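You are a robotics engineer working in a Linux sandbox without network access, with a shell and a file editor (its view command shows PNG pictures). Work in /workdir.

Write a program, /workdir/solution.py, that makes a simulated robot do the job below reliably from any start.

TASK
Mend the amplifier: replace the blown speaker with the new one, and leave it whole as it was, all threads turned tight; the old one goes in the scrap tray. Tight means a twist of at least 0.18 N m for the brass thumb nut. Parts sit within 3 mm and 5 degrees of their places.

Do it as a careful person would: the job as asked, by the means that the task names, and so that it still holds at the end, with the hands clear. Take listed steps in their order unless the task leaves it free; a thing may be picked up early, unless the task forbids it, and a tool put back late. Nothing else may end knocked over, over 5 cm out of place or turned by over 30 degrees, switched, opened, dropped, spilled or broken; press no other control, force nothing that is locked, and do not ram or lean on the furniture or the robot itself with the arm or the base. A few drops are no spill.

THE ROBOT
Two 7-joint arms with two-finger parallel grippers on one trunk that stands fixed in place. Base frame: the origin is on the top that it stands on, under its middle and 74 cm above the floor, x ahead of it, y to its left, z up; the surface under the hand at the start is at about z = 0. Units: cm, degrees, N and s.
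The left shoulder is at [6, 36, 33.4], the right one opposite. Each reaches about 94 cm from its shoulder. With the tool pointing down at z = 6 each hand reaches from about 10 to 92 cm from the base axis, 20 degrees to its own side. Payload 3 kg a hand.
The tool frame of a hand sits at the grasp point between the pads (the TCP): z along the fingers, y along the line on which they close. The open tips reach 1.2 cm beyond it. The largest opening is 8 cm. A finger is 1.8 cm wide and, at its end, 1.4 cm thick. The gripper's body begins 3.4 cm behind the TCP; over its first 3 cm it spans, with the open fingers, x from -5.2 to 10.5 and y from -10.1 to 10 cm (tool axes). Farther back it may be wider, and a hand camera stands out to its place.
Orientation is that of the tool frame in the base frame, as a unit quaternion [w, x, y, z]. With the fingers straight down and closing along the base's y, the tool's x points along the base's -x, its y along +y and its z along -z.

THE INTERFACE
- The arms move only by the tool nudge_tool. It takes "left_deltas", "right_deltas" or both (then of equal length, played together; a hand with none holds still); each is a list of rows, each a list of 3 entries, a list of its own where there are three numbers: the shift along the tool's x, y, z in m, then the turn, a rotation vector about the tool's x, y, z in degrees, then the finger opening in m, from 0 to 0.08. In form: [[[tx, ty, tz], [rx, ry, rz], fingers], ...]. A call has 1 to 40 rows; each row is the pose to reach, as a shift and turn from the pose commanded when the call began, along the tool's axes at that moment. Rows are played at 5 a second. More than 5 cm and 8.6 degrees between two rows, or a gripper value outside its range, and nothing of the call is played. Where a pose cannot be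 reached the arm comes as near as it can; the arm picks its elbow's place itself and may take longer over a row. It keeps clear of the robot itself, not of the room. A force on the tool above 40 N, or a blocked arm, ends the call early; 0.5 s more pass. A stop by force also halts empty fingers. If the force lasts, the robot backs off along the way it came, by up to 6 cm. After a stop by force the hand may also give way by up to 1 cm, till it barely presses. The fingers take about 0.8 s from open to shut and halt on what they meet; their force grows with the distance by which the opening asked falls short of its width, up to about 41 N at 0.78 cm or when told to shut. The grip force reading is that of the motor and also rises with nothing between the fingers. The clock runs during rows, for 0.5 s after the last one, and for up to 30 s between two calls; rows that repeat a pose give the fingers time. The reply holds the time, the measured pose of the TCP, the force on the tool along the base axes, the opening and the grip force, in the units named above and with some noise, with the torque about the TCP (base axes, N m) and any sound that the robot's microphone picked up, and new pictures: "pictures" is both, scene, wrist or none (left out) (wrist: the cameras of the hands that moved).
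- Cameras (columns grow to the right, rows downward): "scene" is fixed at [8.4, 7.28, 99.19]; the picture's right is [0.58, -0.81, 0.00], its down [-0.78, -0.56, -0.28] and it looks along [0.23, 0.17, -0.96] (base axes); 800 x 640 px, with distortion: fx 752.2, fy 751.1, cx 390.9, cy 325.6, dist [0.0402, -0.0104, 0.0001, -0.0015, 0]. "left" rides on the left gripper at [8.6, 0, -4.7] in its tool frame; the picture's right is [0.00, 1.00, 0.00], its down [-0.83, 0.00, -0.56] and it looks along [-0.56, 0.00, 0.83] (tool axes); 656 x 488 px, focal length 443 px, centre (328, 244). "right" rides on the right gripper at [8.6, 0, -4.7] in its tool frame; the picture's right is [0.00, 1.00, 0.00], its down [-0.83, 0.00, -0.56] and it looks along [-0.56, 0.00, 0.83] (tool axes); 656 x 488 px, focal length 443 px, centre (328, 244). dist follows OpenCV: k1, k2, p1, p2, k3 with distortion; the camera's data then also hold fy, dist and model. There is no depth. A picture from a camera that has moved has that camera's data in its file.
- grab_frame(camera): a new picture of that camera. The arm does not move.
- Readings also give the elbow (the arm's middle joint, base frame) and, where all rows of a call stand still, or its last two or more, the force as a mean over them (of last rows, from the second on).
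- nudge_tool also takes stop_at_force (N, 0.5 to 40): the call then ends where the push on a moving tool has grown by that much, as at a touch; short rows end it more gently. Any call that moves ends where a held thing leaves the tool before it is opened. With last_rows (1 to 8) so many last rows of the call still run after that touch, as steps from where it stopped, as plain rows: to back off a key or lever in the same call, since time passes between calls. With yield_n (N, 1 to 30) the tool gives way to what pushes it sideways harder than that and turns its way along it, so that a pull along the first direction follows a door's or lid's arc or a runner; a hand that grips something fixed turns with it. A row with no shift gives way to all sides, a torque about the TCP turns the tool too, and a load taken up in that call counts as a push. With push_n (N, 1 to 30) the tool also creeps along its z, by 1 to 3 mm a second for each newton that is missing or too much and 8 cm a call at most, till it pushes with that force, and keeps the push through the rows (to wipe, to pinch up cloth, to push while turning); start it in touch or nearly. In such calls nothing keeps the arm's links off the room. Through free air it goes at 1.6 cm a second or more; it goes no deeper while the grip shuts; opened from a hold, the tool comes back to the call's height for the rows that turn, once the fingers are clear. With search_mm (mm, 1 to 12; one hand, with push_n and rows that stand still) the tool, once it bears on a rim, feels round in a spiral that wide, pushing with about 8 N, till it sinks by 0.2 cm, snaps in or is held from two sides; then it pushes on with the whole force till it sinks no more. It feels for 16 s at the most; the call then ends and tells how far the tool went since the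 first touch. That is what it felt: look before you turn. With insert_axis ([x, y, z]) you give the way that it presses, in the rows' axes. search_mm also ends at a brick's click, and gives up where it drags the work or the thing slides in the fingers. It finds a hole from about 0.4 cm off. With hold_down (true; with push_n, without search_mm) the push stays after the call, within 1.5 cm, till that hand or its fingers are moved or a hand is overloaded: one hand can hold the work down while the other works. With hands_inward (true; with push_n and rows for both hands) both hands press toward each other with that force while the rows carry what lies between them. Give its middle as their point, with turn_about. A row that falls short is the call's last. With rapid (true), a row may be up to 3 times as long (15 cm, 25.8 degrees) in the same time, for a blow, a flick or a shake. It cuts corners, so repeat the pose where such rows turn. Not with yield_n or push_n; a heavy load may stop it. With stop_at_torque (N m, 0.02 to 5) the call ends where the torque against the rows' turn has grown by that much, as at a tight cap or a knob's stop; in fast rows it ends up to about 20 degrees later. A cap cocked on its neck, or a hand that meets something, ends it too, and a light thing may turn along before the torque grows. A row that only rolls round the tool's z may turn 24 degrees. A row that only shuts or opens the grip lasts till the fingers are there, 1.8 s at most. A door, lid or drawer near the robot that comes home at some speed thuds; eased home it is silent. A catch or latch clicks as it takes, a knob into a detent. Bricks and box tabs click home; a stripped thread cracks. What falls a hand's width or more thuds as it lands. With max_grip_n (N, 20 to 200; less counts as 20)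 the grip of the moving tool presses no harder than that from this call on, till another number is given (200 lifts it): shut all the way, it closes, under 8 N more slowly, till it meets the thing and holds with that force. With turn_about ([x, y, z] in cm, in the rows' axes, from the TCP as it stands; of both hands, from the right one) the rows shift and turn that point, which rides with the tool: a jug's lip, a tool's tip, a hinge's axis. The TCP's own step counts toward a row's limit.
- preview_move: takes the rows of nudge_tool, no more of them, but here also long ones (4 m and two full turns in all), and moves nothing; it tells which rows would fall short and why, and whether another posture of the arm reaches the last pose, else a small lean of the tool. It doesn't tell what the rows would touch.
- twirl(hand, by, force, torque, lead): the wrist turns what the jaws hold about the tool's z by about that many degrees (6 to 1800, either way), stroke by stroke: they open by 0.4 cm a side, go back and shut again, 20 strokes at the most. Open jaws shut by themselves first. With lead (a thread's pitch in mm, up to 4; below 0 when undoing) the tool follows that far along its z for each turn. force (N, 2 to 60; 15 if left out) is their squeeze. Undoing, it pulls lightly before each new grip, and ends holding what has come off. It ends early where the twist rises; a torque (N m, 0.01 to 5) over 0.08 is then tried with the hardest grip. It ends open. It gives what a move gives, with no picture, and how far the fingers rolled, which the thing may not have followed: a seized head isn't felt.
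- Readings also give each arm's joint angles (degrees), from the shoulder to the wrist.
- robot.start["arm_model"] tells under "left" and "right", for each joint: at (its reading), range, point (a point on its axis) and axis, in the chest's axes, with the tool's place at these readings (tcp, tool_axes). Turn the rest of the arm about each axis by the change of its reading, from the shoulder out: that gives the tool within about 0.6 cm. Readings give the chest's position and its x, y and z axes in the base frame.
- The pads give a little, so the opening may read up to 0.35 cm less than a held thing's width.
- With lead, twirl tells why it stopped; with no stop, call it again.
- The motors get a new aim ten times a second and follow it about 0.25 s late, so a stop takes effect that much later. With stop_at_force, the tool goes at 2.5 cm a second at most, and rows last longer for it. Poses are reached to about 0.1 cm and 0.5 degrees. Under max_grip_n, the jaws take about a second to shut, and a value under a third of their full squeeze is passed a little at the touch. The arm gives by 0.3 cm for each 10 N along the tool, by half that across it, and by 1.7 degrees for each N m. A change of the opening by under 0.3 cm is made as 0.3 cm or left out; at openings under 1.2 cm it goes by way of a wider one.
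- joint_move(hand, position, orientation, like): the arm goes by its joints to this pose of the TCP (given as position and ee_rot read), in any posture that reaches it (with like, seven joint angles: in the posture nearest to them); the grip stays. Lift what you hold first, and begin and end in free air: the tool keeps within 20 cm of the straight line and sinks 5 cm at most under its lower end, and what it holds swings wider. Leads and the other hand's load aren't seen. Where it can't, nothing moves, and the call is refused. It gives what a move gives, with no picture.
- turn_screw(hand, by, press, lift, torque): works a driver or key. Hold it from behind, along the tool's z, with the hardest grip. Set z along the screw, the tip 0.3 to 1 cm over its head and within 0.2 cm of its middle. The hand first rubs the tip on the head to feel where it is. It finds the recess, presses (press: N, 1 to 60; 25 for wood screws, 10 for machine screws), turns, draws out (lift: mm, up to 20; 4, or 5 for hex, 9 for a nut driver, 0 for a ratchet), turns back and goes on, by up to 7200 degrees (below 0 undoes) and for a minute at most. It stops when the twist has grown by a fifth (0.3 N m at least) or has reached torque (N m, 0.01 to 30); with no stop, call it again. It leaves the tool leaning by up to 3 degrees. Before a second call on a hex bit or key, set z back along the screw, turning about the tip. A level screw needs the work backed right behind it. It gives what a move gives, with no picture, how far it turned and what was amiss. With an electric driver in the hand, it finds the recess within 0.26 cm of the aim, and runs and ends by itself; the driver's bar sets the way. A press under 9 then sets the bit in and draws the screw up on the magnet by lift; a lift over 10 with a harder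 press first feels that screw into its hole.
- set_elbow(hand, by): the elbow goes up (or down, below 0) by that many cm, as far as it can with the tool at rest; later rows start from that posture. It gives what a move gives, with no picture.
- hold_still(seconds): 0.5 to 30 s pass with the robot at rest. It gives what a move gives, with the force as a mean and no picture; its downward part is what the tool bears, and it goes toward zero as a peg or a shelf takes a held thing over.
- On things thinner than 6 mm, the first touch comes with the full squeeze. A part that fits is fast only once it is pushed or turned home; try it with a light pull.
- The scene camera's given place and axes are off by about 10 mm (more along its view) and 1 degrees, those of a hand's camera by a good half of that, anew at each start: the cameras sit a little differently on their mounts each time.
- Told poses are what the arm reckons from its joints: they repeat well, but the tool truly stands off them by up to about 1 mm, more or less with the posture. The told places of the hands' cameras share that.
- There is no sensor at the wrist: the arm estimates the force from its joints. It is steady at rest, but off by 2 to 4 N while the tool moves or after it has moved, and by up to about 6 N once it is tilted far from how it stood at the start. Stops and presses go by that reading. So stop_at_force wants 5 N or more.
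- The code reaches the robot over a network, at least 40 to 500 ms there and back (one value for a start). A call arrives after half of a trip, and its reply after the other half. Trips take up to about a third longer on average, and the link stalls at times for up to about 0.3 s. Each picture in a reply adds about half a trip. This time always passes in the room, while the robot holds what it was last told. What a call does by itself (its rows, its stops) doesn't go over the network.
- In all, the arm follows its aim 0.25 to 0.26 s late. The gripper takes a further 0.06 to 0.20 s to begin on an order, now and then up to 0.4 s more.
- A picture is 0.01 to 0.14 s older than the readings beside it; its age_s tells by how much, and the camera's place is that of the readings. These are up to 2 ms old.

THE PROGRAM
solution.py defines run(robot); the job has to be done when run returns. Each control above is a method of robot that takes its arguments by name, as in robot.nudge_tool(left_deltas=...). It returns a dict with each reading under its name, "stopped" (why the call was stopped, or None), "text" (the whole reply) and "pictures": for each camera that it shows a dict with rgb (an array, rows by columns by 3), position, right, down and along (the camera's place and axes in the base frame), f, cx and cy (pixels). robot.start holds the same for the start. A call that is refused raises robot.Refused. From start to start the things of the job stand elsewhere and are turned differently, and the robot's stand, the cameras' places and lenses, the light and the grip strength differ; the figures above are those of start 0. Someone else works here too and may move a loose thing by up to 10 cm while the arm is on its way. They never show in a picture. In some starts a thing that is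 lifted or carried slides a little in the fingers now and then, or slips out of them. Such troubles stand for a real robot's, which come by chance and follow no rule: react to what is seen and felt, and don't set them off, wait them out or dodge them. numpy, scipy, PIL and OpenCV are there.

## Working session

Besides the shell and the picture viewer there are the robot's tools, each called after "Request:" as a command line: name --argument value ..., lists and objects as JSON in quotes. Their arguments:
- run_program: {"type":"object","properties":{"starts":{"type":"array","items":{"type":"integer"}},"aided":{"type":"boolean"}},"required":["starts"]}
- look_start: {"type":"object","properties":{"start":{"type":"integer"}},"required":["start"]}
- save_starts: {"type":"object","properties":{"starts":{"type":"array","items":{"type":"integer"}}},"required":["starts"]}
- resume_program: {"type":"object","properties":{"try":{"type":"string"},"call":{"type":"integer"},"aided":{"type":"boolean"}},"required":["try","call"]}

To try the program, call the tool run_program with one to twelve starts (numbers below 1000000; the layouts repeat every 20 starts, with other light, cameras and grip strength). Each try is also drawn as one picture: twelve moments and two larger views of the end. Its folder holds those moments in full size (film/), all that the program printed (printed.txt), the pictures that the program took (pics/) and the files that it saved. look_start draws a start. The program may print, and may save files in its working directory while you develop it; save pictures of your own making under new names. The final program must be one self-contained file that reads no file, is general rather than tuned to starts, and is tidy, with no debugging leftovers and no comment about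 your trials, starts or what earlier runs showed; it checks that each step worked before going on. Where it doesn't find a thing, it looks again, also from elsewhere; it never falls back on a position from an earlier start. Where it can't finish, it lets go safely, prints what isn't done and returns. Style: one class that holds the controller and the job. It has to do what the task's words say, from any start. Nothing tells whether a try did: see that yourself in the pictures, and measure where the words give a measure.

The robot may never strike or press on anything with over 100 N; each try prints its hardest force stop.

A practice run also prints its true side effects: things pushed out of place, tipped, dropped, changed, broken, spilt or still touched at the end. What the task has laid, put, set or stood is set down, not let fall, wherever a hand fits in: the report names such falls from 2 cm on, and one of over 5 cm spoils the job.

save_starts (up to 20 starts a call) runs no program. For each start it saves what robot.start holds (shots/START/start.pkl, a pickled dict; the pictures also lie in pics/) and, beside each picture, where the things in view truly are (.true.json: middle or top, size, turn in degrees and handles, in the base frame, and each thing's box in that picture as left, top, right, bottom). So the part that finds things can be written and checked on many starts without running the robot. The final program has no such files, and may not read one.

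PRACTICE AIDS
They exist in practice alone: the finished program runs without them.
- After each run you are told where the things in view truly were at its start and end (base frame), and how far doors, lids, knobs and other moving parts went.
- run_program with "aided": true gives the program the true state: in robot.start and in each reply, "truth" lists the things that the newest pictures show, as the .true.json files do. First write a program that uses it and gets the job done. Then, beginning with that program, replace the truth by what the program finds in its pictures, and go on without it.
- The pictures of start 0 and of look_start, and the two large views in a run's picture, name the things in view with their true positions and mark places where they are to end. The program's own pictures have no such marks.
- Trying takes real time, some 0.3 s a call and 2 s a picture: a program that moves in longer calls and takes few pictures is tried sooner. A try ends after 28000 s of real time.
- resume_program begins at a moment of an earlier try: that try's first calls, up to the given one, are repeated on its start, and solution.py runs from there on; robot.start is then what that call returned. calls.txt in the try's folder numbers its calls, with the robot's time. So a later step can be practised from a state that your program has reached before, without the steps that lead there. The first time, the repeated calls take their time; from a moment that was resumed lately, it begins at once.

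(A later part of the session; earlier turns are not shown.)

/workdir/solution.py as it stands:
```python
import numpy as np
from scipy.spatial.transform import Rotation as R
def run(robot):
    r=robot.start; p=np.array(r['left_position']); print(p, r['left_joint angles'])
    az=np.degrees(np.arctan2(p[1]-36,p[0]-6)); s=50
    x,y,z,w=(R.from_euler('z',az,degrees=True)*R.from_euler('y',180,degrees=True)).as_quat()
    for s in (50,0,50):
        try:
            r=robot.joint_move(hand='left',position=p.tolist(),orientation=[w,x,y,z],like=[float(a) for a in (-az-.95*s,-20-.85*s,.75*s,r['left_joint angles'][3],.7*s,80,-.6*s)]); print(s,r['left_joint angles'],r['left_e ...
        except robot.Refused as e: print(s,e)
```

```bash
cd /workdir && sed -n 400,780p main.py
```

```text
        return 1 if self.hand == 'left' else -1

    def bearing(self, position):
        dx, dy, _ = position - self.shoulder()
        return np.degrees(np.arctan2(dy, dx))

    def middle_yaw(self, position):
        """The tool's heading there when the wrist is in the middle of its range."""
        return self.bearing(position) + self.side() * (WRIST_MIDDLE + self.swing[self.hand])

    def roll_of(self, pose):
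        """How far the wrist is from the middle of its range at this pose of the tool."""
        return self.wrap(self.heading(pose) - self.middle_yaw(pose[:3, 3]))

    def rolled(self):
        """How far the wrist is from the middle of its range now."""
        return self.side() * (self.read('joint angles')[6] - WRIST_MIDDLE)

    def range_to(self, pose, hand=None):
        return np.linalg.norm((pose[:3, 3] - self.shoulder(hand))[:2])

    def other_hand(self):
        return 'left' if self.hand == 'right' else 'right'

    def play(self, rows, **options):
        """Plays rows of (shift, turn, opening); True if they ran to their end."""
        deltas = [[[float(v) / 100 for v in shift], [float(v) for v in turn], opening / 100]
                  for shift, turn, opening in rows]
        self.reading = self.robot.nudge_tool(**{f'{self.hand}_deltas': deltas}, **options)
        self.opening[self.hand] = rows[-1][2]
        if self.held is not None and self.read('finger_gap') < self.held.width - 0.6:
            part, self.held = self.held, None
            part.pose = self.upright(self.tool() @ self.grip)
            part.pose[2, 3] = self.level
            raise LookupError(f'the {part.name} slipped out of the fingers')
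        return not self.reading['stopped']

    def jaws(self, opening, **options):
        self.play([((0, 0, 0), (0, 0, 0), opening)], **options)

    def snapshot(self):
        self.jaws(self.opening[self.hand], pictures='wrist')
        return self.view_of(self.reading['pictures'][self.hand], self.tool(), self.read('finger_gap'))

    def move(self, goal, step=3.0, **options):
        """Moves the tool straight to a pose, rolling the way that the wrist allows; True unless stopped."""
        start = self.tool()
        turn = self.middle_yaw(goal[:3, 3]) - self.middle_yaw(start[:3, 3]) - self.rolled()
        turn += self.wrap(self.heading(goal) - self.heading(start) - turn)
        lean = Rotation.from_matrix((self.frame(rz=turn) @ start)[:3, :3].T @ goal[:3, :3]).as_rotvec(degrees=True)
        shift = (goal - start)[:3, 3]
        count = int(max(np.linalg.norm(shift) / step, (abs(turn) + np.linalg.norm(lean)) / 8)) + 1
        path = []
        for part in np.linspace(0, 1, count + 1):
            path.append(self.frame(rz=part * turn) @ start @ self.frame(0, 0, 0, *(part * lean)))
            path[-1][:3, 3] = start[:3, 3] + part * shift
        for first in range(0, count, 40):
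            steps = [np.linalg.inv(path[first]) @ pose for pose in path[first + 1:first + 41]]
            rows = [(each[:3, 3], Rotation.from_matrix(each[:3, :3]).as_rotvec(degrees=True), self.opening[self.hand])
                    for each in steps]
            if not self.play(rows, **options):
                return False
        return True

    def raised(self, pose, height):
        return self.frame(z=height) @ pose

    def travel(self, goal):
        """Goes up, across above everything on the board, and down to a pose in free air."""
        clear = self.level + HIGHEST + 1.3 + (self.held.rise if self.held is not None else TIP)
        here = self.tool()
        stops = [self.raised(here, clear - here[2, 3])] if here[2, 3] < clear - 0.5 else []
        stops += [self.raised(goal, clear - goal[2, 3])] if goal[2, 3] < clear - 0.5 else []
        for pose in stops + [goal]:
            if not self.move(pose):
                self.jaws(self.opening[self.hand])
                raise LookupError('the arm was stopped on its way')

    def feel(self, goal, force, overshoot=0.0):
        """Moves slowly up or down to a pose while the way is free; returns how far short the tool ends.

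        With an overshoot, a touch is expected at the pose, and the tool creeps up to so far past it.
        """
        for _ in range(4):
            before = self.tool()[2, 3]
            free = self.move(self.raised(goal, -overshoot), 0.2 if overshoot else 0.4, stop_at_force=force)
            short = (self.tool()[2, 3] - goal[2, 3]) * np.sign(before - goal[2, 3])
            if free or short < 0.15 or abs(before - self.tool()[2, 3]) < 0.08:
                break
        return short

    def roll(self, angle, opening, sink=0.0, pace=22, **options):
        """Sets the jaws and then rolls the tool, clockwise as seen from above, sinking by so much."""
        count = int(abs(angle) / pace) + 1
        rows = [((0, 0, sink * k / count), (0, 0, angle * k / count), opening) for k in range(count + 1)]
        return self.play(rows, **options)

    def rise(self):
        self.move(self.raised(self.tool(), max(0, REST_HEIGHT - self.tool()[2, 3])))

    def set_posture(self, swing):
        """High above the work, puts the elbow straight up, or swings it inward by this angle."""
        self.rise()
        position = self.tool()[:3, 3]
        x, y, z, w = Rotation.from_matrix(self.downward(position, self.bearing(position))[:3, :3]).as_quat()
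        like = [-self.side() * self.bearing(position) - 0.95 * swing, -20 - 0.85 * swing, 0.75 * swing,
                self.read('joint angles')[3], 0.7 * swing, 80, -0.6 * swing]
        try:
            self.reading = self.robot.joint_move(hand=self.hand, position=position.tolist(),
                                                 orientation=[w, x, y, z], like=[float(a) for a in like])
            self.swing[self.hand] = swing
        except self.robot.Refused as refusal:
            print(f'The arm keeps its posture: {refusal}')

    def keep_swing(self):
        """Lowers a swung elbow that has crept up again."""
        excess = self.read('elbow')[2] - self.shoulder()[2] - 22
        if self.swing[self.hand] and excess > 2:
            self.reading = self.robot.set_elbow(hand=self.hand, by=-float(excess))

    def rest(self):
        """Takes the hand up and out to its own side."""
        self.rise()
        position = (self.shoulder()[0] + 34, self.cabinet.pose[1, 3] + 42 * self.side(), REST_HEIGHT)
        self.move(self.downward(position, 0))
        if self.swing[self.hand] or abs(self.read('joint angles')[2]) > 45:
            self.set_posture(0)

    def use(self, hand):
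        """Makes this hand the working one."""
        if hand != self.hand:
            self.rest()
            self.hand = hand
        if hand not in self.mount:
            self.calibrate()

    # ------------------------------------------------------------------ planning

    def hands_for(self, pose):
        """The hand that works best at a place, and the other one."""
        return sorted(('left', 'right'), key=lambda hand: max(3 * (self.range_to(pose, hand) - 68),
                                                              45 - self.range_to(pose, hand)))

    def obstacles(self, without=None):
        things = [self.cabinet, self.tray, self.bar, self.old, self.new, *self.nuts]
        points = [self.apply(thing.pose, thing.body[:, :3]) for thing in things
                  if thing is not without and thing.pose is not None]
        points.append(self.apply(self.cabinet.pose, [(0, y, STUD_TOP) for y in (-STUD_Y, STUD_Y)]))
        return np.vstack(points)

    def strain(self, tool, obstacles=None, opening=0.0):
        """How unfit a pose of the tool is: 0 if it is in easy reach and the hand has room."""
        reach = np.linalg.norm(self.apply(tool, (0, 0, -FLANGE)) - self.shoulder())
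        cost = max(0, 35 - reach) / 3 + max(0, reach - 78) + max(0, abs(self.roll_of(tool)) - ROLL_RANGE)
        cost += max(0, CRAMPED - self.range_to(tool, self.other_hand())) / 3
        corners = self.apply(tool, HAND_CORNERS)
        cost += max(0, np.minimum(corners[:, 0] - self.front - 1, 30 - corners[:, 2]).max())
        if obstacles is not None:
            x, y, z = self.apply(np.linalg.inv(tool), obstacles).T
            palm = np.maximum(abs(x - 2.65) - 7.85, abs(y) - 10.1)[z < 0.35 - PALM]
            half = 0.75 + 0.18 * (TIP - z)
            fingers = np.maximum(abs(x) - 1.05, abs(abs(y) - opening / 2 - half) - half)[z < TIP]
            for room in (palm.min(initial=9) - 0.3, fingers.min(initial=9)):
                cost += 10 * max(0, 0.5 - room) + max(0, 1.0 - room)
        return cost

    def grasp(self, part, pose, yaw, lean=0.0):
        return self.downward(self.apply(pose, part.rise * UP), yaw, lean)

    def best_grasp(self, part, goal, lean):
        """The way to grip a part that suits both where it lies and where it is to go."""
        obstacles = self.obstacles(part)

        def cost(turn):
            here, there = (self.grasp(part, pose, self.heading(pose) + turn, lean) for pose in (part.pose, goal))
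            ends = (here, there) if part.period else (here,)
            return sum(self.strain(end, obstacles, part.open) + (self.roll_of(end) / 200) ** 2 for end in ends)

        turn = min((90, 270) if part is self.bar else range(0, 360, 10), key=cost)
        return self.grasp(part, part.pose, self.heading(part.pose) + turn, lean)

    def free_place(self, part, taken=NOWHERE, reserved=NOWHERE):
        """A bare place on the board, near the part's own, where the hand has room to set it down.

        The part keeps away from taken and from reserved points, the hand only from taken ones.
        """
        rim = np.c_[part.sketch[:, :2] + 0.4 * part.sketch[:, 4:6], np.zeros(len(part.sketch))]
        obstacles = np.vstack([self.obstacles(part), taken])
        avoided = np.vstack([obstacles, reserved])[:, :2]
        best, lowest = None, np.inf
        for x, y in np.argwhere(self.board.bare):
            for yaw in (0, 90) if part is self.bar else (0,):
                local = self.frame(x + 0.5, y + 0.5, rz=yaw)
                pose = self.board.pose @ local
                cost = np.linalg.norm((pose - part.pose)[:2, 3]) / 10
                if cost > lowest or not self.sample(self.board.bare, self.apply(local, rim)[:, 1::-1])[0].all():
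                    continue
                if np.linalg.norm(self.apply(pose, rim)[:, None, :2] - avoided, axis=2).min() < 0.8:
                    continue
                for turn in (90, 270) if part is self.bar else range(0, 360, 30):
                    tool = self.grasp(part, pose, self.heading(pose) + turn)
                    total = cost + self.strain(tool, obstacles, part.open) + abs(self.roll_of(tool)) / 300
                    if total < lowest:
                        best, lowest = SimpleNamespace(pose=pose, tool=tool), total
        if best is None:
            raise RuntimeError(f'there is no room on the board for the {part.name}')
        return best

    def viewpoint(self, target, distance, yaw, lean):
        """The tool's pose from which the hand camera looks at a point."""
        tool = self.downward((0, 0, 0), yaw, lean)
        along = self.apply(tool @ self.frame(ry=-CAMERA_LEAN), UP)
        tool[:3, 3] = target - distance * along - self.apply(tool, CAMERA_AT)
        return tool

    def look(self, target, distance, yaws=range(0, 360, 30), lean=CAMERA_LEAN):
        """Takes a picture of a point, from the easiest of the given headings."""
        roll = self.roll_of(self.tool())
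        options = [(self.viewpoint(target, distance, yaw, each), abs(each - lean) / 30)
                   for yaw in yaws for each in (0, 17, CAMERA_LEAN)]
        self.travel(min(options, key=lambda o: self.strain(o[0]) + o[1] + abs(self.roll_of(o[0]) - roll) / 200)[0])
        return self.snapshot()

    # ------------------------------------------------------------------ finding things

    def calibrate(self):
        """Finds how this hand's camera sits on its mount, from pictures of the cabinet from several sides."""
        self.mount[self.hand] = np.zeros(6)
        sightings = []
        for roll, lean, distance in ((-45, 34, 44), (-45, 34, 25), (-125, 0, 25), (-45, 17, 28), (45, 0, 26),
                                     (130, 0, 34), (130, 17, 25)):
            middle = self.apply(self.cabinet.pose, (2, 0, HIGHEST))
            view = self.look(middle, distance, [self.middle_yaw(middle) - self.side() * roll], lean)
            fit = self.spot(view, self.cabinet, self.upright(self.cabinet.pose), 2.9, 4, UNCALIBRATED)
            if fit is None:
                sightings = []
                self.find(self.cabinet)
                continue
            sightings.append(fit.edges)
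            self.solve_mount(sightings)
        if len(sightings) < 4:
            del self.mount[self.hand]
            raise LookupError('the cabinet was seen from too few sides')

    def solve_mount(self, sightings):
        guess = self.upright(self.cabinet.pose)

        def residuals(values):
            mount, pose = self.frame(*values[:6]), guess @ self.frame(*values[6:9], rz=values[9])
            misses = [self.misses(edges, pose, edges.view.told @ mount) for edges in sightings]
            return np.r_[0.25 * self.soften(np.concatenate(misses), 2.5) * 2.5, values[:6] / 0.6,
                         (pose[2, 3] - BOARD) / 0.2]

        values = least_squares(residuals, np.r_[self.mount[self.hand], np.zeros(4)], max_nfev=60).x
        self.mount[self.hand] = values[:6]
        self.cabinet.pose = guess @ self.frame(*values[6:9], rz=values[9])
        self.levels[self.hand] = self.cabinet.pose[2, 3]

    def find(self, thing, turn=180):
        """Looks for a thing above its last known place, then from higher up and all round; returns the picture."""
        for distance, dx, dy in ((34, 0, 0), (46, 0, 0), (40, 0, 16), (40, 0, -16), (40, -10, 0), (28, 0, 0)):
            guess = self.upright(self.cabinet.pose if thing.pose is None else thing.pose)
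            guess[2, 3] = self.level
            view = self.look(guess[:3, 3] + (dx, dy, 0), distance)
            if self.spot(view, thing, guess, 30, 45 if thing is self.cabinet else turn):
                return view
        raise RuntimeError(f'the {thing.name} was not found')

    def survey(self):
        """Finds the cabinet, the tray and room on the board."""
        guess = self.board_in_scene()
        places = ([] if guess is None else [guess]) + [np.array([35, y, BOARD]) for y in (0, 30, -30)]
        whole = SimpleNamespace(**vars(self.cabinet))
        whole.sketch = np.vstack([whole.sketch, self.moved(self.bar.sketch[::2], lift=BAR_LEVEL)])
        for place in places:
            self.cabinet.pose = self.frame(*place)
            looker, self.hand = self.hands_for(self.cabinet.pose)
            self.rest()
            self.hand = looker
            self.rise()
            if self.spot(self.look(place, 48, [0]), whole, self.frame(*place), 20, 180, UNCALIBRATED):
                break
        else:
            raise RuntimeError('the amplifier was not found')
        self.cabinet.pose = whole.pose
        self.worker = self.hands_for(whole.pose)[0]
        self.use(self.worker)
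        view = self.look(self.apply(self.cabinet.pose, (2, 0, 0)), 50, [self.heading(self.cabinet.pose)])
        for thing in (self.tray, self.new):
            if not self.spot(view, thing, self.upright(self.cabinet.pose), 36, thing.period / 2):
                self.find(thing, thing.period / 2)
        self.map_board(view)
        self.rest()
        for part in (self.old, self.bar, *self.nuts):
            part.pose = self.seat(part)

    def seat(self, part):
        """Where a part belongs in the cabinet."""
        if self.is_nut(part):
            return self.cabinet.pose @ self.frame(0, part.stud, NUT_LEVEL)
        return self.cabinet.pose @ self.frame(z=BAR_LEVEL if part is self.bar else FLOOR)

    def misfit(self, part):
        """How far a part is from its seat: sideways, in height, turned and tilted."""
        error = np.linalg.inv(self.seat(part)) @ part.pose
        turn = self.wrap(self.heading(error), 180 if part is self.bar else 360) if part.period else 0
        return np.array([np.hypot(*error[:2, 3]), abs(error[2, 3]), abs(turn), self.tilt(error)])

    def is_seated(self, part):
        return (self.misfit(part) < (0.25, 0.3, 3.5, 4)).all()

    def in_cabinet(self, part):
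        return (abs(self.apply(np.linalg.inv(self.cabinet.pose), part.pose[:3, 3])[:2] - (2, 0)) < (9, 11.5)).all()

    def is_scrapped(self):
        return (abs((np.linalg.inv(self.tray.pose) @ self.old.pose)[:3, 3]) < (2.6, 2.6, 1.2)).all()

    # ------------------------------------------------------------------ handling parts

    def resting(self, part):
        """The part's pose, upright and on the surface that it evidently stands on."""
        pose = self.upright(part.pose)
        levels = np.array([self.level, self.level - BOARD, self.seat(part)[2, 3]])
        if abs(levels - pose[2, 3]).min() < 0.3:
            pose[2, 3] = levels[abs(levels - pose[2, 3]).argmin()]
        return pose

    def approach(self, part, goal, lean):
        """Brings the open hand above a part that is seen to be there; returns the pose to grip it in."""
        self.opening[self.hand] = part.open
        for _ in range(4):
            part.pose = expected = self.resting(part)
            tool = self.best_grasp(part, goal, lean)
            self.travel(self.raised(tool, HOVER))
            if self.spot(self.snapshot(), part, expected, 1.5, 10):
                part.pose = self.resting(part)
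                if np.linalg.norm((part.pose - expected)[:3, 3]) < 1.0:
                    return part.pose @ np.linalg.inv(expected) @ tool
            self.find(part)
        raise LookupError(f'the {part.name} does not show clearly from close by')

    def close_round(self, part, tool):
        """Lowers the open fingers round a part and shuts them."""
        self.move(self.raised(tool, 2.5))
        if self.feel(tool, 8) < 0.35:
            self.jaws(part.squeeze)
            if abs(self.read('finger_gap') - part.width) < 0.3:
                return
            self.jaws(part.open)
        self.move(self.raised(self.tool(), HOVER))
        raise LookupError(f'the fingers missed the {part.name}')

    def lift(self, part):
        """Lifts the part that the fingers have shut on clear of where it was."""
        self.held, self.grip = part, np.linalg.inv(self.tool()) @ part.pose
        if self.feel(self.raised(self.tool(), 2.8), 14) > 0.5:
            self.release()
            raise LookupError(f'the {part.name} is stuck')

    def pick(self, part, goal):
        if self.held is not part:
            if part.magnet and self.range_to(part.pose) < CRAMPED and not self.in_cabinet(part):
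                self.draw_out(part)
            if part.magnet and self.range_to(goal) < CRAMPED:
                self.set_posture(SWING)
            self.close_round(part, self.approach(part, goal, 0))
            self.lift(part)

    def draw_out(self, speaker):
        """With a leaning hand, moves a speaker from close by the shoulder to where an upright hand gets at it."""
        goal = self.free_place(speaker).pose
        goal = goal @ self.frame(rz=self.heading(speaker.pose) - self.heading(goal))
        self.close_round(speaker, self.approach(speaker, goal, CAMERA_LEAN))
        self.lift(speaker)
        self.carry(self.raised(goal, 3))
        if not self.set_down(goal):
            raise LookupError(f'something is in the way of the {speaker.name}')

    def release(self):
        """Opens the fingers, rises and returns a picture of the part."""
        part, self.held = self.held, None
```

```bash
cd /workdir && sed -n 780,1200p main.py; cat dev/wrap.py; cat dev/build.sh; cat dev/sum.sh
```

```text
        part, self.held = self.held, None
        part.pose = self.tool() @ self.grip
        self.jaws(part.width + 1.1)
        self.move(self.raised(self.tool(), HOVER), 1.5)
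        return self.snapshot()

    def carry(self, goal):
        """Brings the held part to a pose and looks how it lies in the fingers; returns the picture."""
        self.travel(goal @ np.linalg.inv(self.grip))
        view = self.snapshot()
        self.measure_grip(view)
        return view

    def set_down(self, goal):
        """Lowers the held part till it stands, and lets go; False if it meets something on the way."""
        tool = goal @ np.linalg.inv(self.grip)
        self.move(self.raised(tool, 1.0), 1.0)
        if self.feel(tool, 7, 0.5) > 0.45:
            self.move(self.raised(self.tool(), HOVER))
            return False
        part = self.held
        view = self.release()
        if not self.spot(view, part, self.upright(part.pose), 1.5, 10):
            self.find(part)
        return True

    def facing(self, goal, heading):
        """A round part's goal, turned so that the hand which holds it has this heading."""
        return goal @ self.frame(rz=heading - self.heading(goal @ np.linalg.inv(self.grip)))

    def park(self, part):
        """Sets the held part down on its free place on the board."""
        goal = part.place.pose
        if part is not self.bar or abs(self.roll_of(goal @ np.linalg.inv(self.grip))) > ROLL_RANGE:
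            goal = self.facing(goal, self.heading(part.place.tool))
        self.carry(self.raised(goal, 3))
        if not self.set_down(goal):
            part.place = self.free_place(part, self.apply(goal, part.outline[:, :3]))
            raise LookupError(f'something is in the way of the {part.name}')

    def line_up(self, part, height):
        """Holds a part above its seat and measures both, in one picture if it can; returns the tool's goal."""
        if not self.spot_cabinet(self.carry(self.raised(self.turned_seat(part), height))):
            self.find(self.cabinet)
            self.spot_cabinet(self.carry(self.raised(self.turned_seat(part), height)))
        return self.turned_seat(part) @ np.linalg.inv(self.grip)

    def sits(self, part, view):
        """Whether a part is on its seat, by this picture or else by one from farther off."""
        if not (self.spot_cabinet(view) and self.spot(view, part, self.seat(part), 1.5, 10)):
            if not self.spot(self.find(self.cabinet), part, self.seat(part), 1.5, 10):
                return False
        return self.is_seated(part)

    def turned_seat(self, part):
        seat = self.upright(self.seat(part))
        if self.is_nut(part):
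            return self.facing(seat, self.middle_yaw(seat[:3, 3]) + 70)
        return seat

    # ------------------------------------------------------------------ threads

    def thread_holds(self, nut):
        """Pulls lightly at the gripped nut to feel whether it is on the thread."""
        start, pulled = self.tool()[2, 3], 0
        for pull in (0.3, 0.15, 0.15, 0.15):
            pulled += pull
            self.play([((0, 0, -pull), (0, 0, 0), nut.squeeze)] * 2)
            if self.tool()[2, 3] - start > 0.2:
                return False
            if self.read('contact_force')[2] < -5:
                break
        self.play([((0, 0, pulled), (0, 0, 0), nut.squeeze)])
        return True

    def round_nut(self, nut, level, yaw):
        """The pose of the tool round a nut whose foot is at this level of its stud."""
        return self.grasp(nut, self.cabinet.pose @ self.frame(0, nut.stud, level), yaw)

    def regrip(self, nut, level, roll):
        """Opens the fingers and rolls them round the nut to the start of a stroke."""
        self.roll(self.rolled() - roll, nut.open)
        if not self.move(self.round_nut(nut, level, self.heading(self.tool()))):
            raise LookupError('the hand was stopped at the nut')

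    def reach_nut(self, nut):
        """Brings the open fingers round a nut on its stud; returns the level of the nut's foot."""
        self.opening[self.hand] = nut.open
        for _ in range(3):
            yaw = self.middle_yaw(self.seat(nut)[:3, 3])
            self.travel(self.raised(self.round_nut(nut, NUT_LEVEL, yaw), 5))
            view = self.snapshot()
            if self.spot_cabinet(view) and self.spot(view, nut, self.seat(nut), 0.8, 0) and self.misfit(nut)[0] < 0.5:
                level = np.clip((np.linalg.inv(self.cabinet.pose) @ nut.pose)[2, 3], NUT_LEVEL, THREAD_START)
                if self.feel(self.round_nut(nut, level, yaw), 8) < 0.35:
                    return level
            self.find(self.cabinet)
        raise LookupError('the fingers could not be brought round the nut')

    def unscrew(self, nut):
        level = self.reach_nut(nut)
        for _ in range(16):
            self.regrip(nut, level, -STROKE / 2)
            self.roll(-STROKE, nut.squeeze, -PITCH * STROKE / 360)
            if abs(self.read('finger_gap') - nut.width) > 0.3:
                break
            if not self.thread_holds(nut):
                nut.on_stud = False
                nut.pose = self.upright(self.tool() @ self.frame(z=nut.rise, ry=180))
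                return self.lift(nut)
            level = min(THREAD_START, level + PITCH * STROKE / 360)
        self.jaws(nut.open)
        raise LookupError('the nut did not come off')

    def start_on_stud(self, nut):
        """Slips the held nut over its stud and turns it till the thread has taken it."""
        for dx, dy in OFFSETS:
            tool = self.raised(self.line_up(nut, 3.5), THREAD_START - NUT_LEVEL) @ self.frame(dx, dy)
            if np.linalg.norm(self.grip[:3, 3] - nut.rise * UP) > 0.3:
                self.park(nut)
                raise LookupError('the nut has slid in the fingers')
            self.move(self.raised(tool, 1.3), 1.0)
            self.move(self.raised(tool, 0.65), 0.3)
            self.move(self.raised(tool, -0.08), 0.15)
            if self.tool()[2, 3] - tool[2, 3] < 0.27:
                self.roll(180, nut.squeeze, PITCH / 2)
                if self.thread_holds(nut):
                    self.held, nut.on_stud = None, True
                    return
                self.roll(-200, nut.squeeze)
            self.feel(self.raised(self.tool(), 1.5), 12)
        self.park(nut)
        raise LookupError('the nut did not find its thread')

    def run_down(self, nut, level, angle):
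        """Turns a nut on by one stroke, as long as it goes easily; returns the level that it has come to."""
        self.regrip(nut, level, STROKE / 2)
        sink = min(PITCH * angle / 360, level - NUT_LEVEL)
        return level - sink if self.roll(angle, nut.squeeze, sink, stop_at_torque=0.3) else NUT_LEVEL

    def twist(self, nut):
        """Turns the gripped nut on till it prises the jaws apart, and lets go; returns the twist that it bore."""
        narrowest = np.inf
        for _ in range(16):
            self.roll(4, nut.squeeze)
            narrowest = min(narrowest, self.read('finger_gap'))
            if narrowest < nut.width and self.read('finger_gap') > narrowest + 0.05:
                loaded = self.read('moment')[2]
                self.jaws(nut.open)
                return loaded - self.read('moment')[2]
        return 0.0

    def leave(self, nut):
        self.jaws(nut.open)
        self.move(self.raised(self.tool(), 4), 1.5)
        nut.pose = self.seat(nut)

    # ------------------------------------------------------------------ the job

    def plan_places(self):
        """Chooses where the bar and the nuts will wait; the bar comes last and leaves first."""
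        taken = self.apply(self.raised(self.tray.pose, TRAY_FLOOR), self.old.body[:, :3])
        self.bar.place = self.free_place(self.bar, taken)
        reserved = np.vstack([self.apply(self.bar.place.pose, self.bar.body[:, :3]),
                              self.apply(self.bar.place.tool, self.box(-1.2, 1.2, 3.7, 0, 0, ANY, 0, 0.5)[:, :3])])
        for nut in self.nuts:
            nut.place = self.free_place(nut, taken, reserved)
            taken = np.vstack([taken, self.apply(nut.place.pose, nut.body[:, :3])])

    def take_off_nut(self, nut):
        if nut.on_stud:
            self.unscrew(nut)
        elif self.held is None:
            self.find(nut)
            if np.linalg.norm((nut.pose - nut.place.pose)[:3, 3]) < 0.7:
                return
        self.pick(nut, nut.place.pose)
        self.park(nut)

    def take_off_bar(self):
        self.pick(self.bar, self.bar.place.pose)
        self.park(self.bar)

    def scrap_old(self):
        def in_tray():
            return self.frame(*self.tray.pose[:2, 3], self.level + TRAY_FLOOR, rz=heading)

        heading = self.heading(self.old.pose)
        self.pick(self.old, in_tray())
        away = (self.tool()[:3, 0] * 5)[:2]
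        if not self.spot(self.carry(self.frame(*away, 11) @ in_tray()), self.tray, self.upright(self.tray.pose), 2.9, 8):
            self.find(self.tray)
        self.carry(self.raised(in_tray(), 4))
        if not self.set_down(in_tray()) or not self.is_scrapped():
            raise LookupError('the blown speaker does not stand in the tray')

    def fit_part(self, part):
        """Puts the new speaker on its seat, or the clamp bar over the studs."""
        self.pick(part, self.seat(part))
        foot = FLOOR if part is self.new else BAR_LEVEL
        for dx, dy in OFFSETS[:8]:
            tool = self.line_up(part, HIGHEST + 2 - foot) @ self.frame(dx, dy)
            meeting = 1.0 if part is self.new else STUD_TOP - foot
            self.feel(self.raised(tool, meeting + 1.2), 10)
            self.keep_swing()
            self.move(self.raised(tool, meeting + 0.35), 0.3)
            if self.feel(tool, 11, 0.25) < 0.3:
                if not self.sits(part, self.release()):
                    raise LookupError(f'the {part.name} does not sit right')
                return
            self.feel(self.raised(tool, meeting + 1.2), 14)
        raise LookupError(f'the {part.name} does not go down')

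    def fit_new(self):
        if self.held is None:
            if not self.in_cabinet(self.new):
                self.use(self.hands_for(self.new.pose)[0])
            self.find(self.new)
        self.fit_part(self.new)

    def fit_bar(self):
        self.use(self.worker)
        self.fit_part(self.bar)

    def fit_nut(self, nut):
        if not nut.on_stud:
            self.pick(nut, self.seat(nut))
            self.start_on_stud(nut)
            level = THREAD_START - PITCH / 2
            while level > NUT_LEVEL + 2 * PITCH:
                level = self.run_down(nut, level, STROKE)
            self.leave(nut)

    def tighten_nut(self, nut):
        level = self.reach_nut(nut)
        for _ in range(12):
            level = self.run_down(nut, level, STROKE - 65)
            if level < NUT_LEVEL + 0.01 and self.twist(nut) > TIGHT:
                return self.leave(nut)
        self.leave(nut)
        raise LookupError('the nut did not come tight')

    def inspect(self):
        """Looks over the finished work."""
        view = self.find(self.cabinet)
        for part in (self.new, *self.nuts):
            if not self.sits(part, view):
                raise LookupError(f'the {part.name} does not sit right')
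        self.find(self.old)
        self.find(self.tray)
        if not self.is_scrapped():
            self.scrap_old()

    def attempt(self, step, *arguments):
        """Does a step, and does it again when something went amiss."""
        for _ in range(ATTEMPTS):
            try:
                return step(*arguments)
            except LookupError as trouble:
                print(f'{str(trouble).capitalize()}.')
        raise RuntimeError('a step failed again and again')

    def let_go(self):
        """Sets down what the hand holds, or opens it, and takes the hand away."""
        try:
            if self.held is not None:
                self.held.place = self.free_place(self.held)
                self.park(self.held)
        except (LookupError, RuntimeError):
            pass
        self.held = None
        self.jaws(min(8.0, self.read('finger_gap') + 1.1))

    def mend(self):
        first, second = self.nuts
        self.to_do = [
            ('find the amplifier', self.survey),
            ('find room for the parts', self.plan_places),
            ('take off the first nut', self.take_off_nut, first),
            ('take off the second nut', self.take_off_nut, second),
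            ('take off the clamp bar', self.take_off_bar),
            ('put the blown speaker in the tray', self.scrap_old),
            ('fit the new speaker', self.fit_new),
            ('fit the clamp bar', self.fit_bar),
            ('fit the second nut', self.fit_nut, second),
            ('fit the first nut', self.fit_nut, first),
            ('tighten the first nut', self.tighten_nut, first),
            ('tighten the second nut', self.tighten_nut, second),
            ('check the first nut', self.tighten_nut, first),
            ('look over the work', self.inspect),
        ]
        try:
            while self.to_do:
                self.attempt(*self.to_do[0][1:])
                self.to_do.pop(0)
            print('The amplifier is mended.')
        except (RuntimeError, self.robot.Refused) as trouble:
            print(f'Stopped: {trouble}. Not done: {"; ".join(step[0] for step in self.to_do)}.')
            self.let_go()
        self.rest()


def run(robot):
    AmplifierRepair(robot).mend()

# ---------------- development wrapper (not in the final file)
import pickle as _pk, time as _tm, traceback as _tb, zlib as _z
np.set_printoptions(precision=2, suppress=True, linewidth=200)
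class _Spy:
    def __init__(s, r): s.r = r; s.start = r.start; s.Refused = r.Refused; s.log = []; s.n = 0; s.views = []
    def __getattr__(s, name):
        f = getattr(s.r, name)
        def g(**k):
            out = f(**k); s.n += 1
            extra = [l for l in out['text'].split('\n') if l and not l.startswith(('left_', 'right_', 'chest', 'clock'))]
            h = 'left' if 'left_deltas' in k or k.get('hand') == 'left' else 'right'
            o = {a: b for a, b in k.items() if 'deltas' not in a}
            if h + '_position' in out:
                s.log.append('%d t=%.1f %s %s n=%d %s p=%s F=%s M=%s gap=%s g=%s j=%s el=%s %s' % (s.n, out['clock'], h[0], name[:5], len(k.get(h + '_deltas', [])), o, out[h + '_position'], out[h + '_contact_force'], out[h + '_moment'], out[h + '_finger_gap'], out[h + '_grasp_force'], [round(j) for j in out[h + '_joint angles']], [round(e) for e in out[h + '_elbow']], ' | '.join(extra)[:400]))
            return out
        return g
def _ps(T):
    if T is None: return 'None'
    return '%s%s' % (T[:3, 3], Rotation.from_matrix(T[:3, :3]).as_euler('xyz', degrees=True).round(1))
class _Dev(AmplifierRepair):
    def say(s, *a): s.robot.log.append('   # ' + ' '.join(str(x) for x in a))
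    def snapshot(s):
        v = super().snapshot(); p = s.reading['pictures'][s.hand]
        s.robot.views.append(dict(n=s.robot.n, hand=s.hand, pic={k: x for k, x in p.items() if k != 'rgb'}, png=cv2.imencode('.jpg', p['rgb'], [1, 97, cv2.IMWRITE_JPEG_SAMPLING_FACTOR, cv2.IMWRITE_JPEG_SAMPLING_FACTOR_444])[1], tool=v.tool, gap=v.gap, mount=s.mount.get(s.hand, np.zeros(6)).copy(), held=s.held and s.held.name, grip=s.grip, level=s.level, truth=s.reading.get('truth'),
            poses={k: t.pose for k, t in dict(cab=s.cabinet, tray=s.tray, bar=s.bar, old=s.old, new=s.new, n0=s.nuts[0], n1=s.nuts[1]).items()}))
        if s.reading.get('truth'): s.say('truth', [(t['name'][:7], t['centre'], t['yaw'], t['tilt']) for t in s.reading['truth'] if 'centre' in t and t['name'][:5] in ('brass', 'clamp', 'blown', 'new s', 'pract')])
        return v
    def fit(s, *a):
        f = super().fit(*a); s._f = f; s._sh = getattr(s, '_sh', []) + ['%.2f/%d' % (f.share, f.edges.seen)]; return f
    def spot(s, view, thing, *a):
        s._sh = []; r = super().spot(view, thing, *a); s.say('spot', thing.name, bool(r), _ps(s._f.pose if not r else thing.pose), s._sh); return r
    def spot_cabinet(s, view):
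        s._sh = []; r = super().spot_cabinet(view); s.say('cab', r, _ps(s._f.pose), s._sh); return r
    def measure_grip(s, view):
        s._sh = []
        try: super().measure_grip(view)
        finally: s.say('grip', s.held.name, _ps(s.grip @ s.frame(ry=180)), s._sh)
    def solve_mount(s, S):
        super().solve_mount(S); s.say('mount', s.mount[s.hand], _ps(s.cabinet.pose), [round(float(np.median(abs(s.misses(e, s.cabinet.pose, e.view.told @ s.frame(*s.mount[s.hand]))))), 2) for e in S])
    def misfit(s, part):
        r = super().misfit(part); s.say('misfit', part.name, r); return r
    def twist(s, *a):
        r = super().twist(*a); s.say('twist', r, s.read('finger_gap')); return r
    def attempt(s, step, *a):
        def logged(*a):
            s.say('STEP', step.__name__, s.robot.n)
            try: return step(*a)
            except Exception as e: s.say('TROUBLE', repr(e)); print('at call', s.robot.n, step.__name__, end=': '); raise
        return super().attempt(logged, *a)
def run(robot):
    spy = _Spy(robot); job = _Dev(spy); t = _tm.process_time()
    try:
        job.mend()
        _after(job)
    except Exception: print(_tb.format_exc()[-900:])
    finally:
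        open('log.txt', 'w').write('\n'.join(spy.log)); _pk.dump(spy.views, open('views.pkl', 'wb')); print('cpu', round(_tm.process_time() - t))
def _after(job): pass
cd /workdir; cat main.py dev/wrap.py $1 > solution.py; python -c "import ast;ast.parse(open('solution.py').read())"; python -m pyflakes main.py 2>/dev/null
for r in "$@"; do f=runs/$r/log.txt; echo $r tw $(grep "# twist" $f | awk '{printf "%.2f ", $3}') "| nut" $(grep -c "grip thumb nut" $f) "bar" $(grep -c "grip clamp" $f) "old" $(grep -c "grip blown" $f) "new" $(grep -c "grip new" $f) "reach" $(grep -c "out of reach" $f) "spotF" $(grep -c "# spot.* False" $f) "cabF" $(grep -c "# cab False" $f) $(grep "misfit new" $f | head -1 | cut -c24-); done
```

```bash
cd /workdir && cp main.py dev/main_v4.py && sh dev/build.sh && ls runs | tail -5
```

```text
(no output)
```

Request:
run_program --starts '[35,39,34,32,30,38]' --aided true

```text
start 35: the program ran to its end; ended at 774 s after 390 calls; force stops 0; side effects: none; picture: runs/019_start35/film.png
truly, at the start (base frame, cm): new speaker middle [26.8, 43.9, 3.4], turned 66.0 degrees; clamp bar middle [30.0, 19.0, 7.6], turned -90.0 degrees; brass thumb nut middle [30.0, 25.8, 8.6], turned -90.0 degrees; brass thumb nut middle [30.0, 12.2, 8.6], turned -90.0 degrees; blown speaker middle [30.4, 19.0, 4.6], turned -90.0 degrees; scrap tray top [37.0, -3.2, 1.3], turned -90.0 degrees; speaker change leaflet middle [59.1, 18.7, 13.3], turned -91.0 degrees; scrap tray middle [37.0, -3.2, 2.0], turned -90.0 degrees; practice amplifier cabinet middle [32.7, 19.0, 4.9], turned -90.0 degrees; amplifier work board middle [32.0, 19.0, 0.5], turned -90.0 degrees; blue pedal lead middle [31.4, 65.3, 0.4]; red pedal lead middle [31.4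, 73.7, 0.4]; drum pad set power switch middle [80.6, -22.0, 9.0], turned to -0.0 degrees (shut 0.0, open 36.0); blue patch plug middle [20.5, 67.4, 0.7], turned -90.0 degrees
truly, at the end (base frame, cm): new speaker middle [30.5, 18.8, 4.6], turned -90.0 degrees; clamp bar middle [29.9, 18.8, 7.6], turned -90.0 degrees; brass thumb nut middle [29.9, 25.6, 8.6], turned -11.0 degrees; brass thumb nut middle [30.0, 12.0, 8.6], turned 73.0 degrees; blown speaker middle [37.7, -3.3, 3.8], turned -90.0 degrees; scrap tray top [37.0, -3.2, 1.3], turned -90.0 degrees; yellow pedal lead middle [31.4, -27.3, 0.4]; blue pedal lead middle [31.4, 65.3, 0.4]; green pedal lead middle [31.4, -35.7, 0.4]; red pedal lead middle [31.4, 73.7, 0.4]; scrap tray middle [37.0, -3.2, 2.0], turned -90.0 degrees; red patch plug middle [20.5, 75.8, 0.7], turned -90.0 degrees
truly, parts that move: drum pad set power switch turns from 0 (shut) to 36 (open) degrees: -0 at the start, -0 to -0 on the way, -0 at the end
The amplifier is mended.
cpu 34

start 39: the program ran to its end; ended at 585 s after 294 calls; force stops 1, the hardest at 40 N; side effects: none; picture: runs/019_start39/film.png
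truly, at the start (base frame, cm): new speaker middle [39.2, 46.4, 3.4], turned 0.0 degrees; clamp bar middle [30.0, 19.0, 7.6], turned -90.0 degrees; brass thumb nut middle [30.0, 25.8, 8.6], turned -90.0 degrees; brass thumb nut middle [30.0, 12.2, 8.6], turned -90.0 degrees; blown speaker middle [30.4, 19.0, 4.6], turned -90.0 degrees; scrap tray top [37.0, -3.2, 1.3], turned -90.0 degrees; speaker change leaflet middle [59.1, 19.2, 13.3], turned -89.0 degrees; scrap tray middle [37.0, -3.2, 2.0], turned -90.0 degrees; practice amplifier cabinet middle [32.6, 19.0, 4.9], turned -90.0 degrees; blue pedal lead middle [31.4, 65.3, 0.4]; amplifier work board middle [32.0, 19.0, 0.5], turned -90.0 degrees; red pedal lead middle [31.4, 73.7, 0.4]; blue patch plug middle [20.5, 67.4, 0.7], turned -90.0 degrees; red patch plug middle [20.5, 71.6, 0.7], turned -90.0 degrees; drum pad set volume knob middle [81.1, -7.0, 8.4], turned to 0.0 degrees (shut 0.0, open 270.0); red patch plug middle [20.5, 75.8, 0.7], turned -90.0 degrees
truly, at the end (base frame, cm): new speaker middle [41.7, 42.7, 3.4], turned -34.0 degrees; clamp bar middle [20.0, -1.1, 1.4], turned -90.0 degrees; brass thumb nut middle [24.0, -8.0, 1.5], turned -82.0 degrees; brass thumb nut middle [26.0, -4.0, 1.5], turned 67.0 degrees; blown speaker middle [37.4, -3.2, 3.8], turned -90.0 degrees; scrap tray top [37.0, -3.2, 1.3], turned -90.0 degrees; blue pedal lead middle [31.4, 65.3, 0.4]; yellow pedal lead middle [31.4, -27.3, 0.4]; green pedal lead middle [31.4, -35.7, 0.4]; red pedal lead middle [31.4, 73.7, 0.4]; blue patch plug middle [20.5, 63.2, 0.7], turned -90.0 degrees; yellow patch plug middle [20.5, -25.2, 0.7], turned -90.0 degrees; scrap tray middle [37.0, -3.2, 2.0], turned -90.0 degrees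; blue patch plug middle [20.5, 67.4, 0.7], turned -90.0 degrees; yellow patch plug middle [20.5, -29.4, 0.7], turned -90.0 degrees; green patch plug middle [20.5, -33.6, 0.7], turned -90.0 degrees
truly, parts that move: drum pad set volume knob turns from 0 (shut) to 270 (open) degrees: 0 at the start, 0 to 0 on the way, 0 at the end
at call 31 survey: The cabinet was seen from too few sides.
at call 60 survey: The cabinet was seen from too few sides.
at call 259 fit_new: The new speaker does not lie in the fingers as it should.
at call 261 fit_new: The new speaker does not lie in the fingers as it should.
at call 263 fit_new: The new speaker does not lie in the fingers as it should.
at call 265 fit_new: The new speaker does not lie in the fingers as it should.
at call 267 fit_new: The new speaker does not lie in the fingers as it should.
at call 269 fit_new: The new speaker does not lie in the fingers as it should.
at call 280 fit_new: The new speaker does not lie in the fingers as it should.
at call 282 fit_new: The new speaker does not lie in the fingers as it should.
at call 284 fit_new: The new speaker does not lie in the fingers as it should.
at call 286 fit_new: The new speaker does not lie in the fingers as it should.
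Stopped: a step failed again and again. Not done: fit the new speaker; fit the clamp bar; fit the second nut; fit the first nut; tighten the first nut; tighten the second nut; check the first nut; look over the work.
cpu 64

start 34: the program ran to its end; ended at 1031 s after 472 calls; force stops 0; side effects: none; picture: runs/019_start34/film.png
truly, at the start (base frame, cm): new speaker middle [39.9, 45.9, 3.4], turned 48.0 degrees; clamp bar middle [30.0, 19.0, 7.6], turned -90.0 degrees; brass thumb nut middle [30.0, 25.8, 8.6], turned -90.0 degrees; brass thumb nut middle [30.0, 12.2, 8.6], turned -90.0 degrees; blown speaker middle [30.4, 19.0, 4.6], turned -90.0 degrees; scrap tray top [37.0, -3.2, 1.3], turned -90.0 degrees; speaker change leaflet middle [59.3, 20.0, 13.3], turned -89.0 degrees; scrap tray middle [37.0, -3.2, 2.0], turned -90.0 degrees; practice amplifier cabinet middle [32.7, 19.0, 4.9], turned -90.0 degrees; amplifier work board middle [32.0, 19.0, 0.5], turned -90.0 degrees; blue pedal lead middle [31.4, 65.3, 0.4]; blue patch plug middle [20.5, 63.2, 0.7], turned -90.0 degrees; red pedal lead middle [31.4, 73.7, 0.4]; blue patch plug middle [20.5, 67.4, 0.7], turned -90.0 degrees; drum pad set power switch middle [80.6, -22.0, 9.0], turned to -0.0 degrees (shut 0.0, open 36.0); red patch plug middle [20.5, 71.6, 0.7], turned -90.0 degrees
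truly, at the end (base frame, cm): new speaker middle [30.5, 18.6, 4.6], turned -89.0 degrees; clamp bar middle [30.0, 18.7, 7.6], turned -89.0 degrees; brass thumb nut middle [29.9, 25.5, 8.6], turned 42.0 degrees; brass thumb nut middle [30.2, 11.9, 8.6], turned 161.0 degrees; blown speaker middle [37.6, -3.3, 3.8], turned -90.0 degrees; scrap tray top [37.0, -3.2, 1.3], turned -90.0 degrees; yellow pedal lead middle [31.4, -27.3, 0.4]; blue pedal lead middle [31.4, 65.3, 0.4]; green pedal lead middle [31.4, -35.7, 0.4]; red pedal lead middle [31.4, 73.7, 0.4]; yellow patch plug middle [20.5, -25.2, 0.7], turned -90.0 degrees; blue patch plug middle [20.5, 63.2, 0.7], turned -90.0 degrees; scrap tray middle [37.0, -3.2, 2.0], turned -90.0 degrees; yellow patch plug middle [20.5, -29.4, 0.7], turned -90.0 degrees; blue patch plug middle [20.5, 67.4, 0.7], turned -90.0 degrees; red patch plug middle [20.5, 71.6, 0.7], turned -90.0 degrees
truly, parts that move: drum pad set power switch turns from 0 (shut) to 36 (open) degrees: -0 at the start, -0 to -0 on the way, -0 at the end
The amplifier is mended.
cpu 34

start 32: the program ran to its end; ended at 773 s after 391 calls; force stops 0; side effects: none; picture: runs/019_start32/film.png
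truly, at the start (base frame, cm): new speaker middle [30.4, 45.4, 3.4], turned 156.0 degrees; clamp bar middle [30.0, 19.0, 7.6], turned -90.0 degrees; brass thumb nut middle [30.0, 25.8, 8.6], turned -90.0 degrees; brass thumb nut middle [30.0, 12.2, 8.6], turned -90.0 degrees; blown speaker middle [30.4, 19.0, 4.6], turned -90.0 degrees; scrap tray top [37.0, -3.2, 1.3], turned -90.0 degrees; speaker change leaflet middle [59.7, 16.6, 13.3], turned -91.0 degrees; scrap tray middle [37.0, -3.2, 2.0], turned -90.0 degrees; practice amplifier cabinet middle [32.7, 19.0, 4.9], turned -90.0 degrees; blue pedal lead middle [31.4, 65.3, 0.4]; amplifier work board middle [32.0, 19.0, 0.5], turned -90.0 degrees; drum pad set power switch middle [80.6, -22.0, 9.0], turned to -0.0 degrees (shut 0.0, open 36.0); blue patch plug middle [20.5, 63.2, 0.7], turned -90.0 degrees; drum pad set middle [93.0, -3.0, 4.8], turned -90.0 degrees
truly, at the end (base frame, cm): new speaker middle [30.5, 18.7, 4.6], turned -90.0 degrees; clamp bar middle [30.0, 18.7, 7.6], turned -90.0 degrees; brass thumb nut middle [29.9, 25.5, 8.6], turned 121.0 degrees; brass thumb nut middle [30.0, 11.9, 8.6], turned 98.0 degrees; blown speaker middle [37.6, -3.1, 3.8], turned -90.0 degrees; scrap tray top [37.0, -3.2, 1.3], turned -90.0 degrees; blue pedal lead middle [31.4, 65.3, 0.4]; yellow pedal lead middle [31.4, -27.3, 0.4]; green pedal lead middle [31.4, -35.7, 0.4]; blue patch plug middle [20.5, 63.2, 0.7], turned -90.0 degrees; yellow patch plug middle [20.5, -25.2, 0.7], turned -90.0 degrees; scrap tray middle [37.0, -3.2, 2.0], turned -90.0 degrees; yellow patch plug middle [20.5, -29.4, 0.7], turned -90.0 degrees
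truly, parts that move: drum pad set power switch turns from 0 (shut) to 36 (open) degrees: -0 at the start, -0 to -0 on the way, -0 at the end
The amplifier is mended.
cpu 30

start 30: the program ran to its end; ended at 350 s after 161 calls; force stops 8, the hardest at 52 N; side effects: sp cabinet was pushed out of place; picture: runs/019_start30/film.png
truly, at the start (base frame, cm): new speaker middle [35.3, 45.3, 3.4], turned -116.0 degrees; clamp bar middle [30.0, 19.0, 7.6], turned -90.0 degrees; brass thumb nut middle [30.0, 25.8, 8.6], turned -90.0 degrees; brass thumb nut middle [30.0, 12.2, 8.6], turned -90.0 degrees; blown speaker middle [30.4, 19.0, 4.6], turned -90.0 degrees; scrap tray top [37.0, -3.2, 1.3], turned -90.0 degrees; speaker change leaflet middle [61.0, 21.7, 13.3], turned -90.0 degrees; scrap tray middle [37.0, -3.2, 2.0], turned -90.0 degrees; blue pedal lead middle [31.4, 65.3, 0.4]; drum pad set volume knob middle [81.1, -7.0, 8.4], turned to 0.0 degrees (shut 0.0, open 270.0); red pedal lead middle [31.4, 73.7, 0.4]; blue patch plug middle [20.5, 63.2, 0.7], turned -90.0 degrees; practice amplifier cabinet middle [32.7, 19.0, 4.9], turned -90.0 degrees; blue patch plug middle [20.5, 67.4, 0.7], turned -90.0 degrees; amplifier work board middle [32.0, 19.0, 0.5], turned -90.0 degrees; drum pad set power switch middle [80.6, -22.0, 9.0], turned to -0.0 degrees (shut 0.0, open 36.0)
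truly, at the end (base frame, cm): new speaker middle [35.3, 45.3, 3.4], turned -116.0 degrees; clamp bar middle [29.1, 7.1, 7.5], turned -74.0 degrees; brass thumb nut middle [27.2, 13.7, 8.7], turned -12.0 degrees; brass thumb nut middle [26.8, -7.2, 1.5], turned 8.0 degrees; blown speaker middle [29.5, 7.1, 4.6], turned -74.0 degrees; scrap tray top [39.4, -10.2, 1.3], turned -74.0 degrees; yellow pedal lead middle [31.4, -27.3, 0.4]; scrap tray middle [39.4, -10.2, 2.0], turned -74.0 degrees; red pedal lead middle [31.4, 73.7, 0.4]; blue pedal lead middle [31.4, 65.3, 0.4]; green pedal lead middle [31.4, -35.7, 0.4]; yellow patch plug middle [20.5, -25.2, 0.7], turned -90.0 degrees; blue patch plug middle [20.5, 67.4, 0.7], turned -90.0 degrees; yellow patch plug middle [20.5, -29.4, 0.7], turned -90.0 degrees; blue patch plug middle [20.5, 63.2, 0.7], turned -90.0 degrees; green patch plug middle [20.5, -33.6, 0.7], turned -90.0 degrees
truly, parts that move: drum pad set volume knob turns from 0 (shut) to 270 (open) degrees: 0 at the start, 0 to 0 on the way, 0 at the end; drum pad set power switch turns from 0 (shut) to 36 (open) degrees: -0 at the start, -0 to -0 on the way, -0 at the end
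at call 90 take_off_nut: The thumb nut slipped out of the fingers.
at call 95 take_off_nut: The arm was stopped on its way.
at call 107 take_off_nut: The arm was stopped on its way.
at call 113 take_off_nut: The arm was stopped on its way.
at call 122 take_off_nut: The fingers missed the thumb nut.
at call 131 take_off_nut: The fingers missed the thumb nut.
at call 136 take_off_nut: The arm was stopped on its way.
at call 142 take_off_nut: The arm was stopped on its way.
at call 148 take_off_nut: The arm was stopped on its way.
at call 158 take_off_nut: The fingers missed the thumb nut.
Stopped: a step failed again and again. Not done: take off the second nut; take off the clamp bar; put the blown speaker in the tray; fit the new speaker; fit the clamp bar; fit the second nut; fit the first nut; tighten the first nut; tighten the second nut; check the first nut; look over the work.
cpu 23

start 38: the program ran to its end; ended at 247 s after 98 calls; force stops 2, the hardest at 40 N; side effects: none; picture: runs/019_start38/film.png
truly, at the start (base frame, cm): new speaker middle [25.6, 40.8, 3.4], turned 107.0 degrees; clamp bar middle [30.0, 19.0, 7.6], turned -90.0 degrees; brass thumb nut middle [30.0, 25.8, 8.6], turned -90.0 degrees; brass thumb nut middle [30.0, 12.2, 8.6], turned -90.0 degrees; blown speaker middle [30.4, 19.0, 4.6], turned -90.0 degrees; scrap tray top [37.0, -3.2, 1.3], turned -90.0 degrees; speaker change leaflet middle [58.8, 15.7, 13.3], turned -90.0 degrees; scrap tray middle [37.0, -3.2, 2.0], turned -90.0 degrees; practice amplifier cabinet middle [32.6, 19.0, 4.9], turned -90.0 degrees; blue pedal lead middle [31.4, 65.3, 0.4]; amplifier work board middle [32.0, 19.0, 0.5], turned -90.0 degrees; yellow pedal lead middle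 [31.4, -27.3, 0.4]
truly, at the end (base frame, cm): new speaker middle [25.6, 40.8, 3.4], turned 107.0 degrees; clamp bar middle [29.9, 18.9, 7.6], turned -90.0 degrees; brass thumb nut middle [29.9, 25.7, 8.6], turned -90.0 degrees; brass thumb nut middle [26.6, 6.3, 2.1], turned 154.0 degrees; blown speaker middle [30.4, 18.9, 4.6], turned -90.0 degrees; scrap tray top [37.0, -3.2, 1.3], turned -90.0 degrees; blue pedal lead middle [31.4, 65.3, 0.4]; yellow pedal lead middle [31.4, -27.3, 0.4]; green pedal lead middle [31.4, -35.7, 0.4]; yellow patch plug middle [20.5, -25.2, 0.7], turned -90.0 degrees; scrap tray middle [37.0, -3.2, 2.0], turned -90.0 degrees; yellow patch plug middle [20.5, -29.4, 0.7], turned -90.0 degrees; green patch plug middle [20.5, -33.6, 0.7], turned -90.0 degrees; green patch plug middle [20.5, -37.8, 0.7], turned -90.0 degrees
at call 67 take_off_nut: The thumb nut slipped out of the fingers.
at call 74 take_off_nut: The arm was stopped on its way.
at call 82 take_off_nut: The arm was stopped on its way.
at call 95 take_off_nut: Stopped: the thumb nut was not found. Not done: take off the first nut; take off the second nut; take off the clamp bar; put the blown speaker in the tray; fit the new speaker; fit the clamp bar; fit the second nut; fit the first nut; tighten the first nut; tighten the second nut; check the first nut; look over the work.
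cpu 24
```

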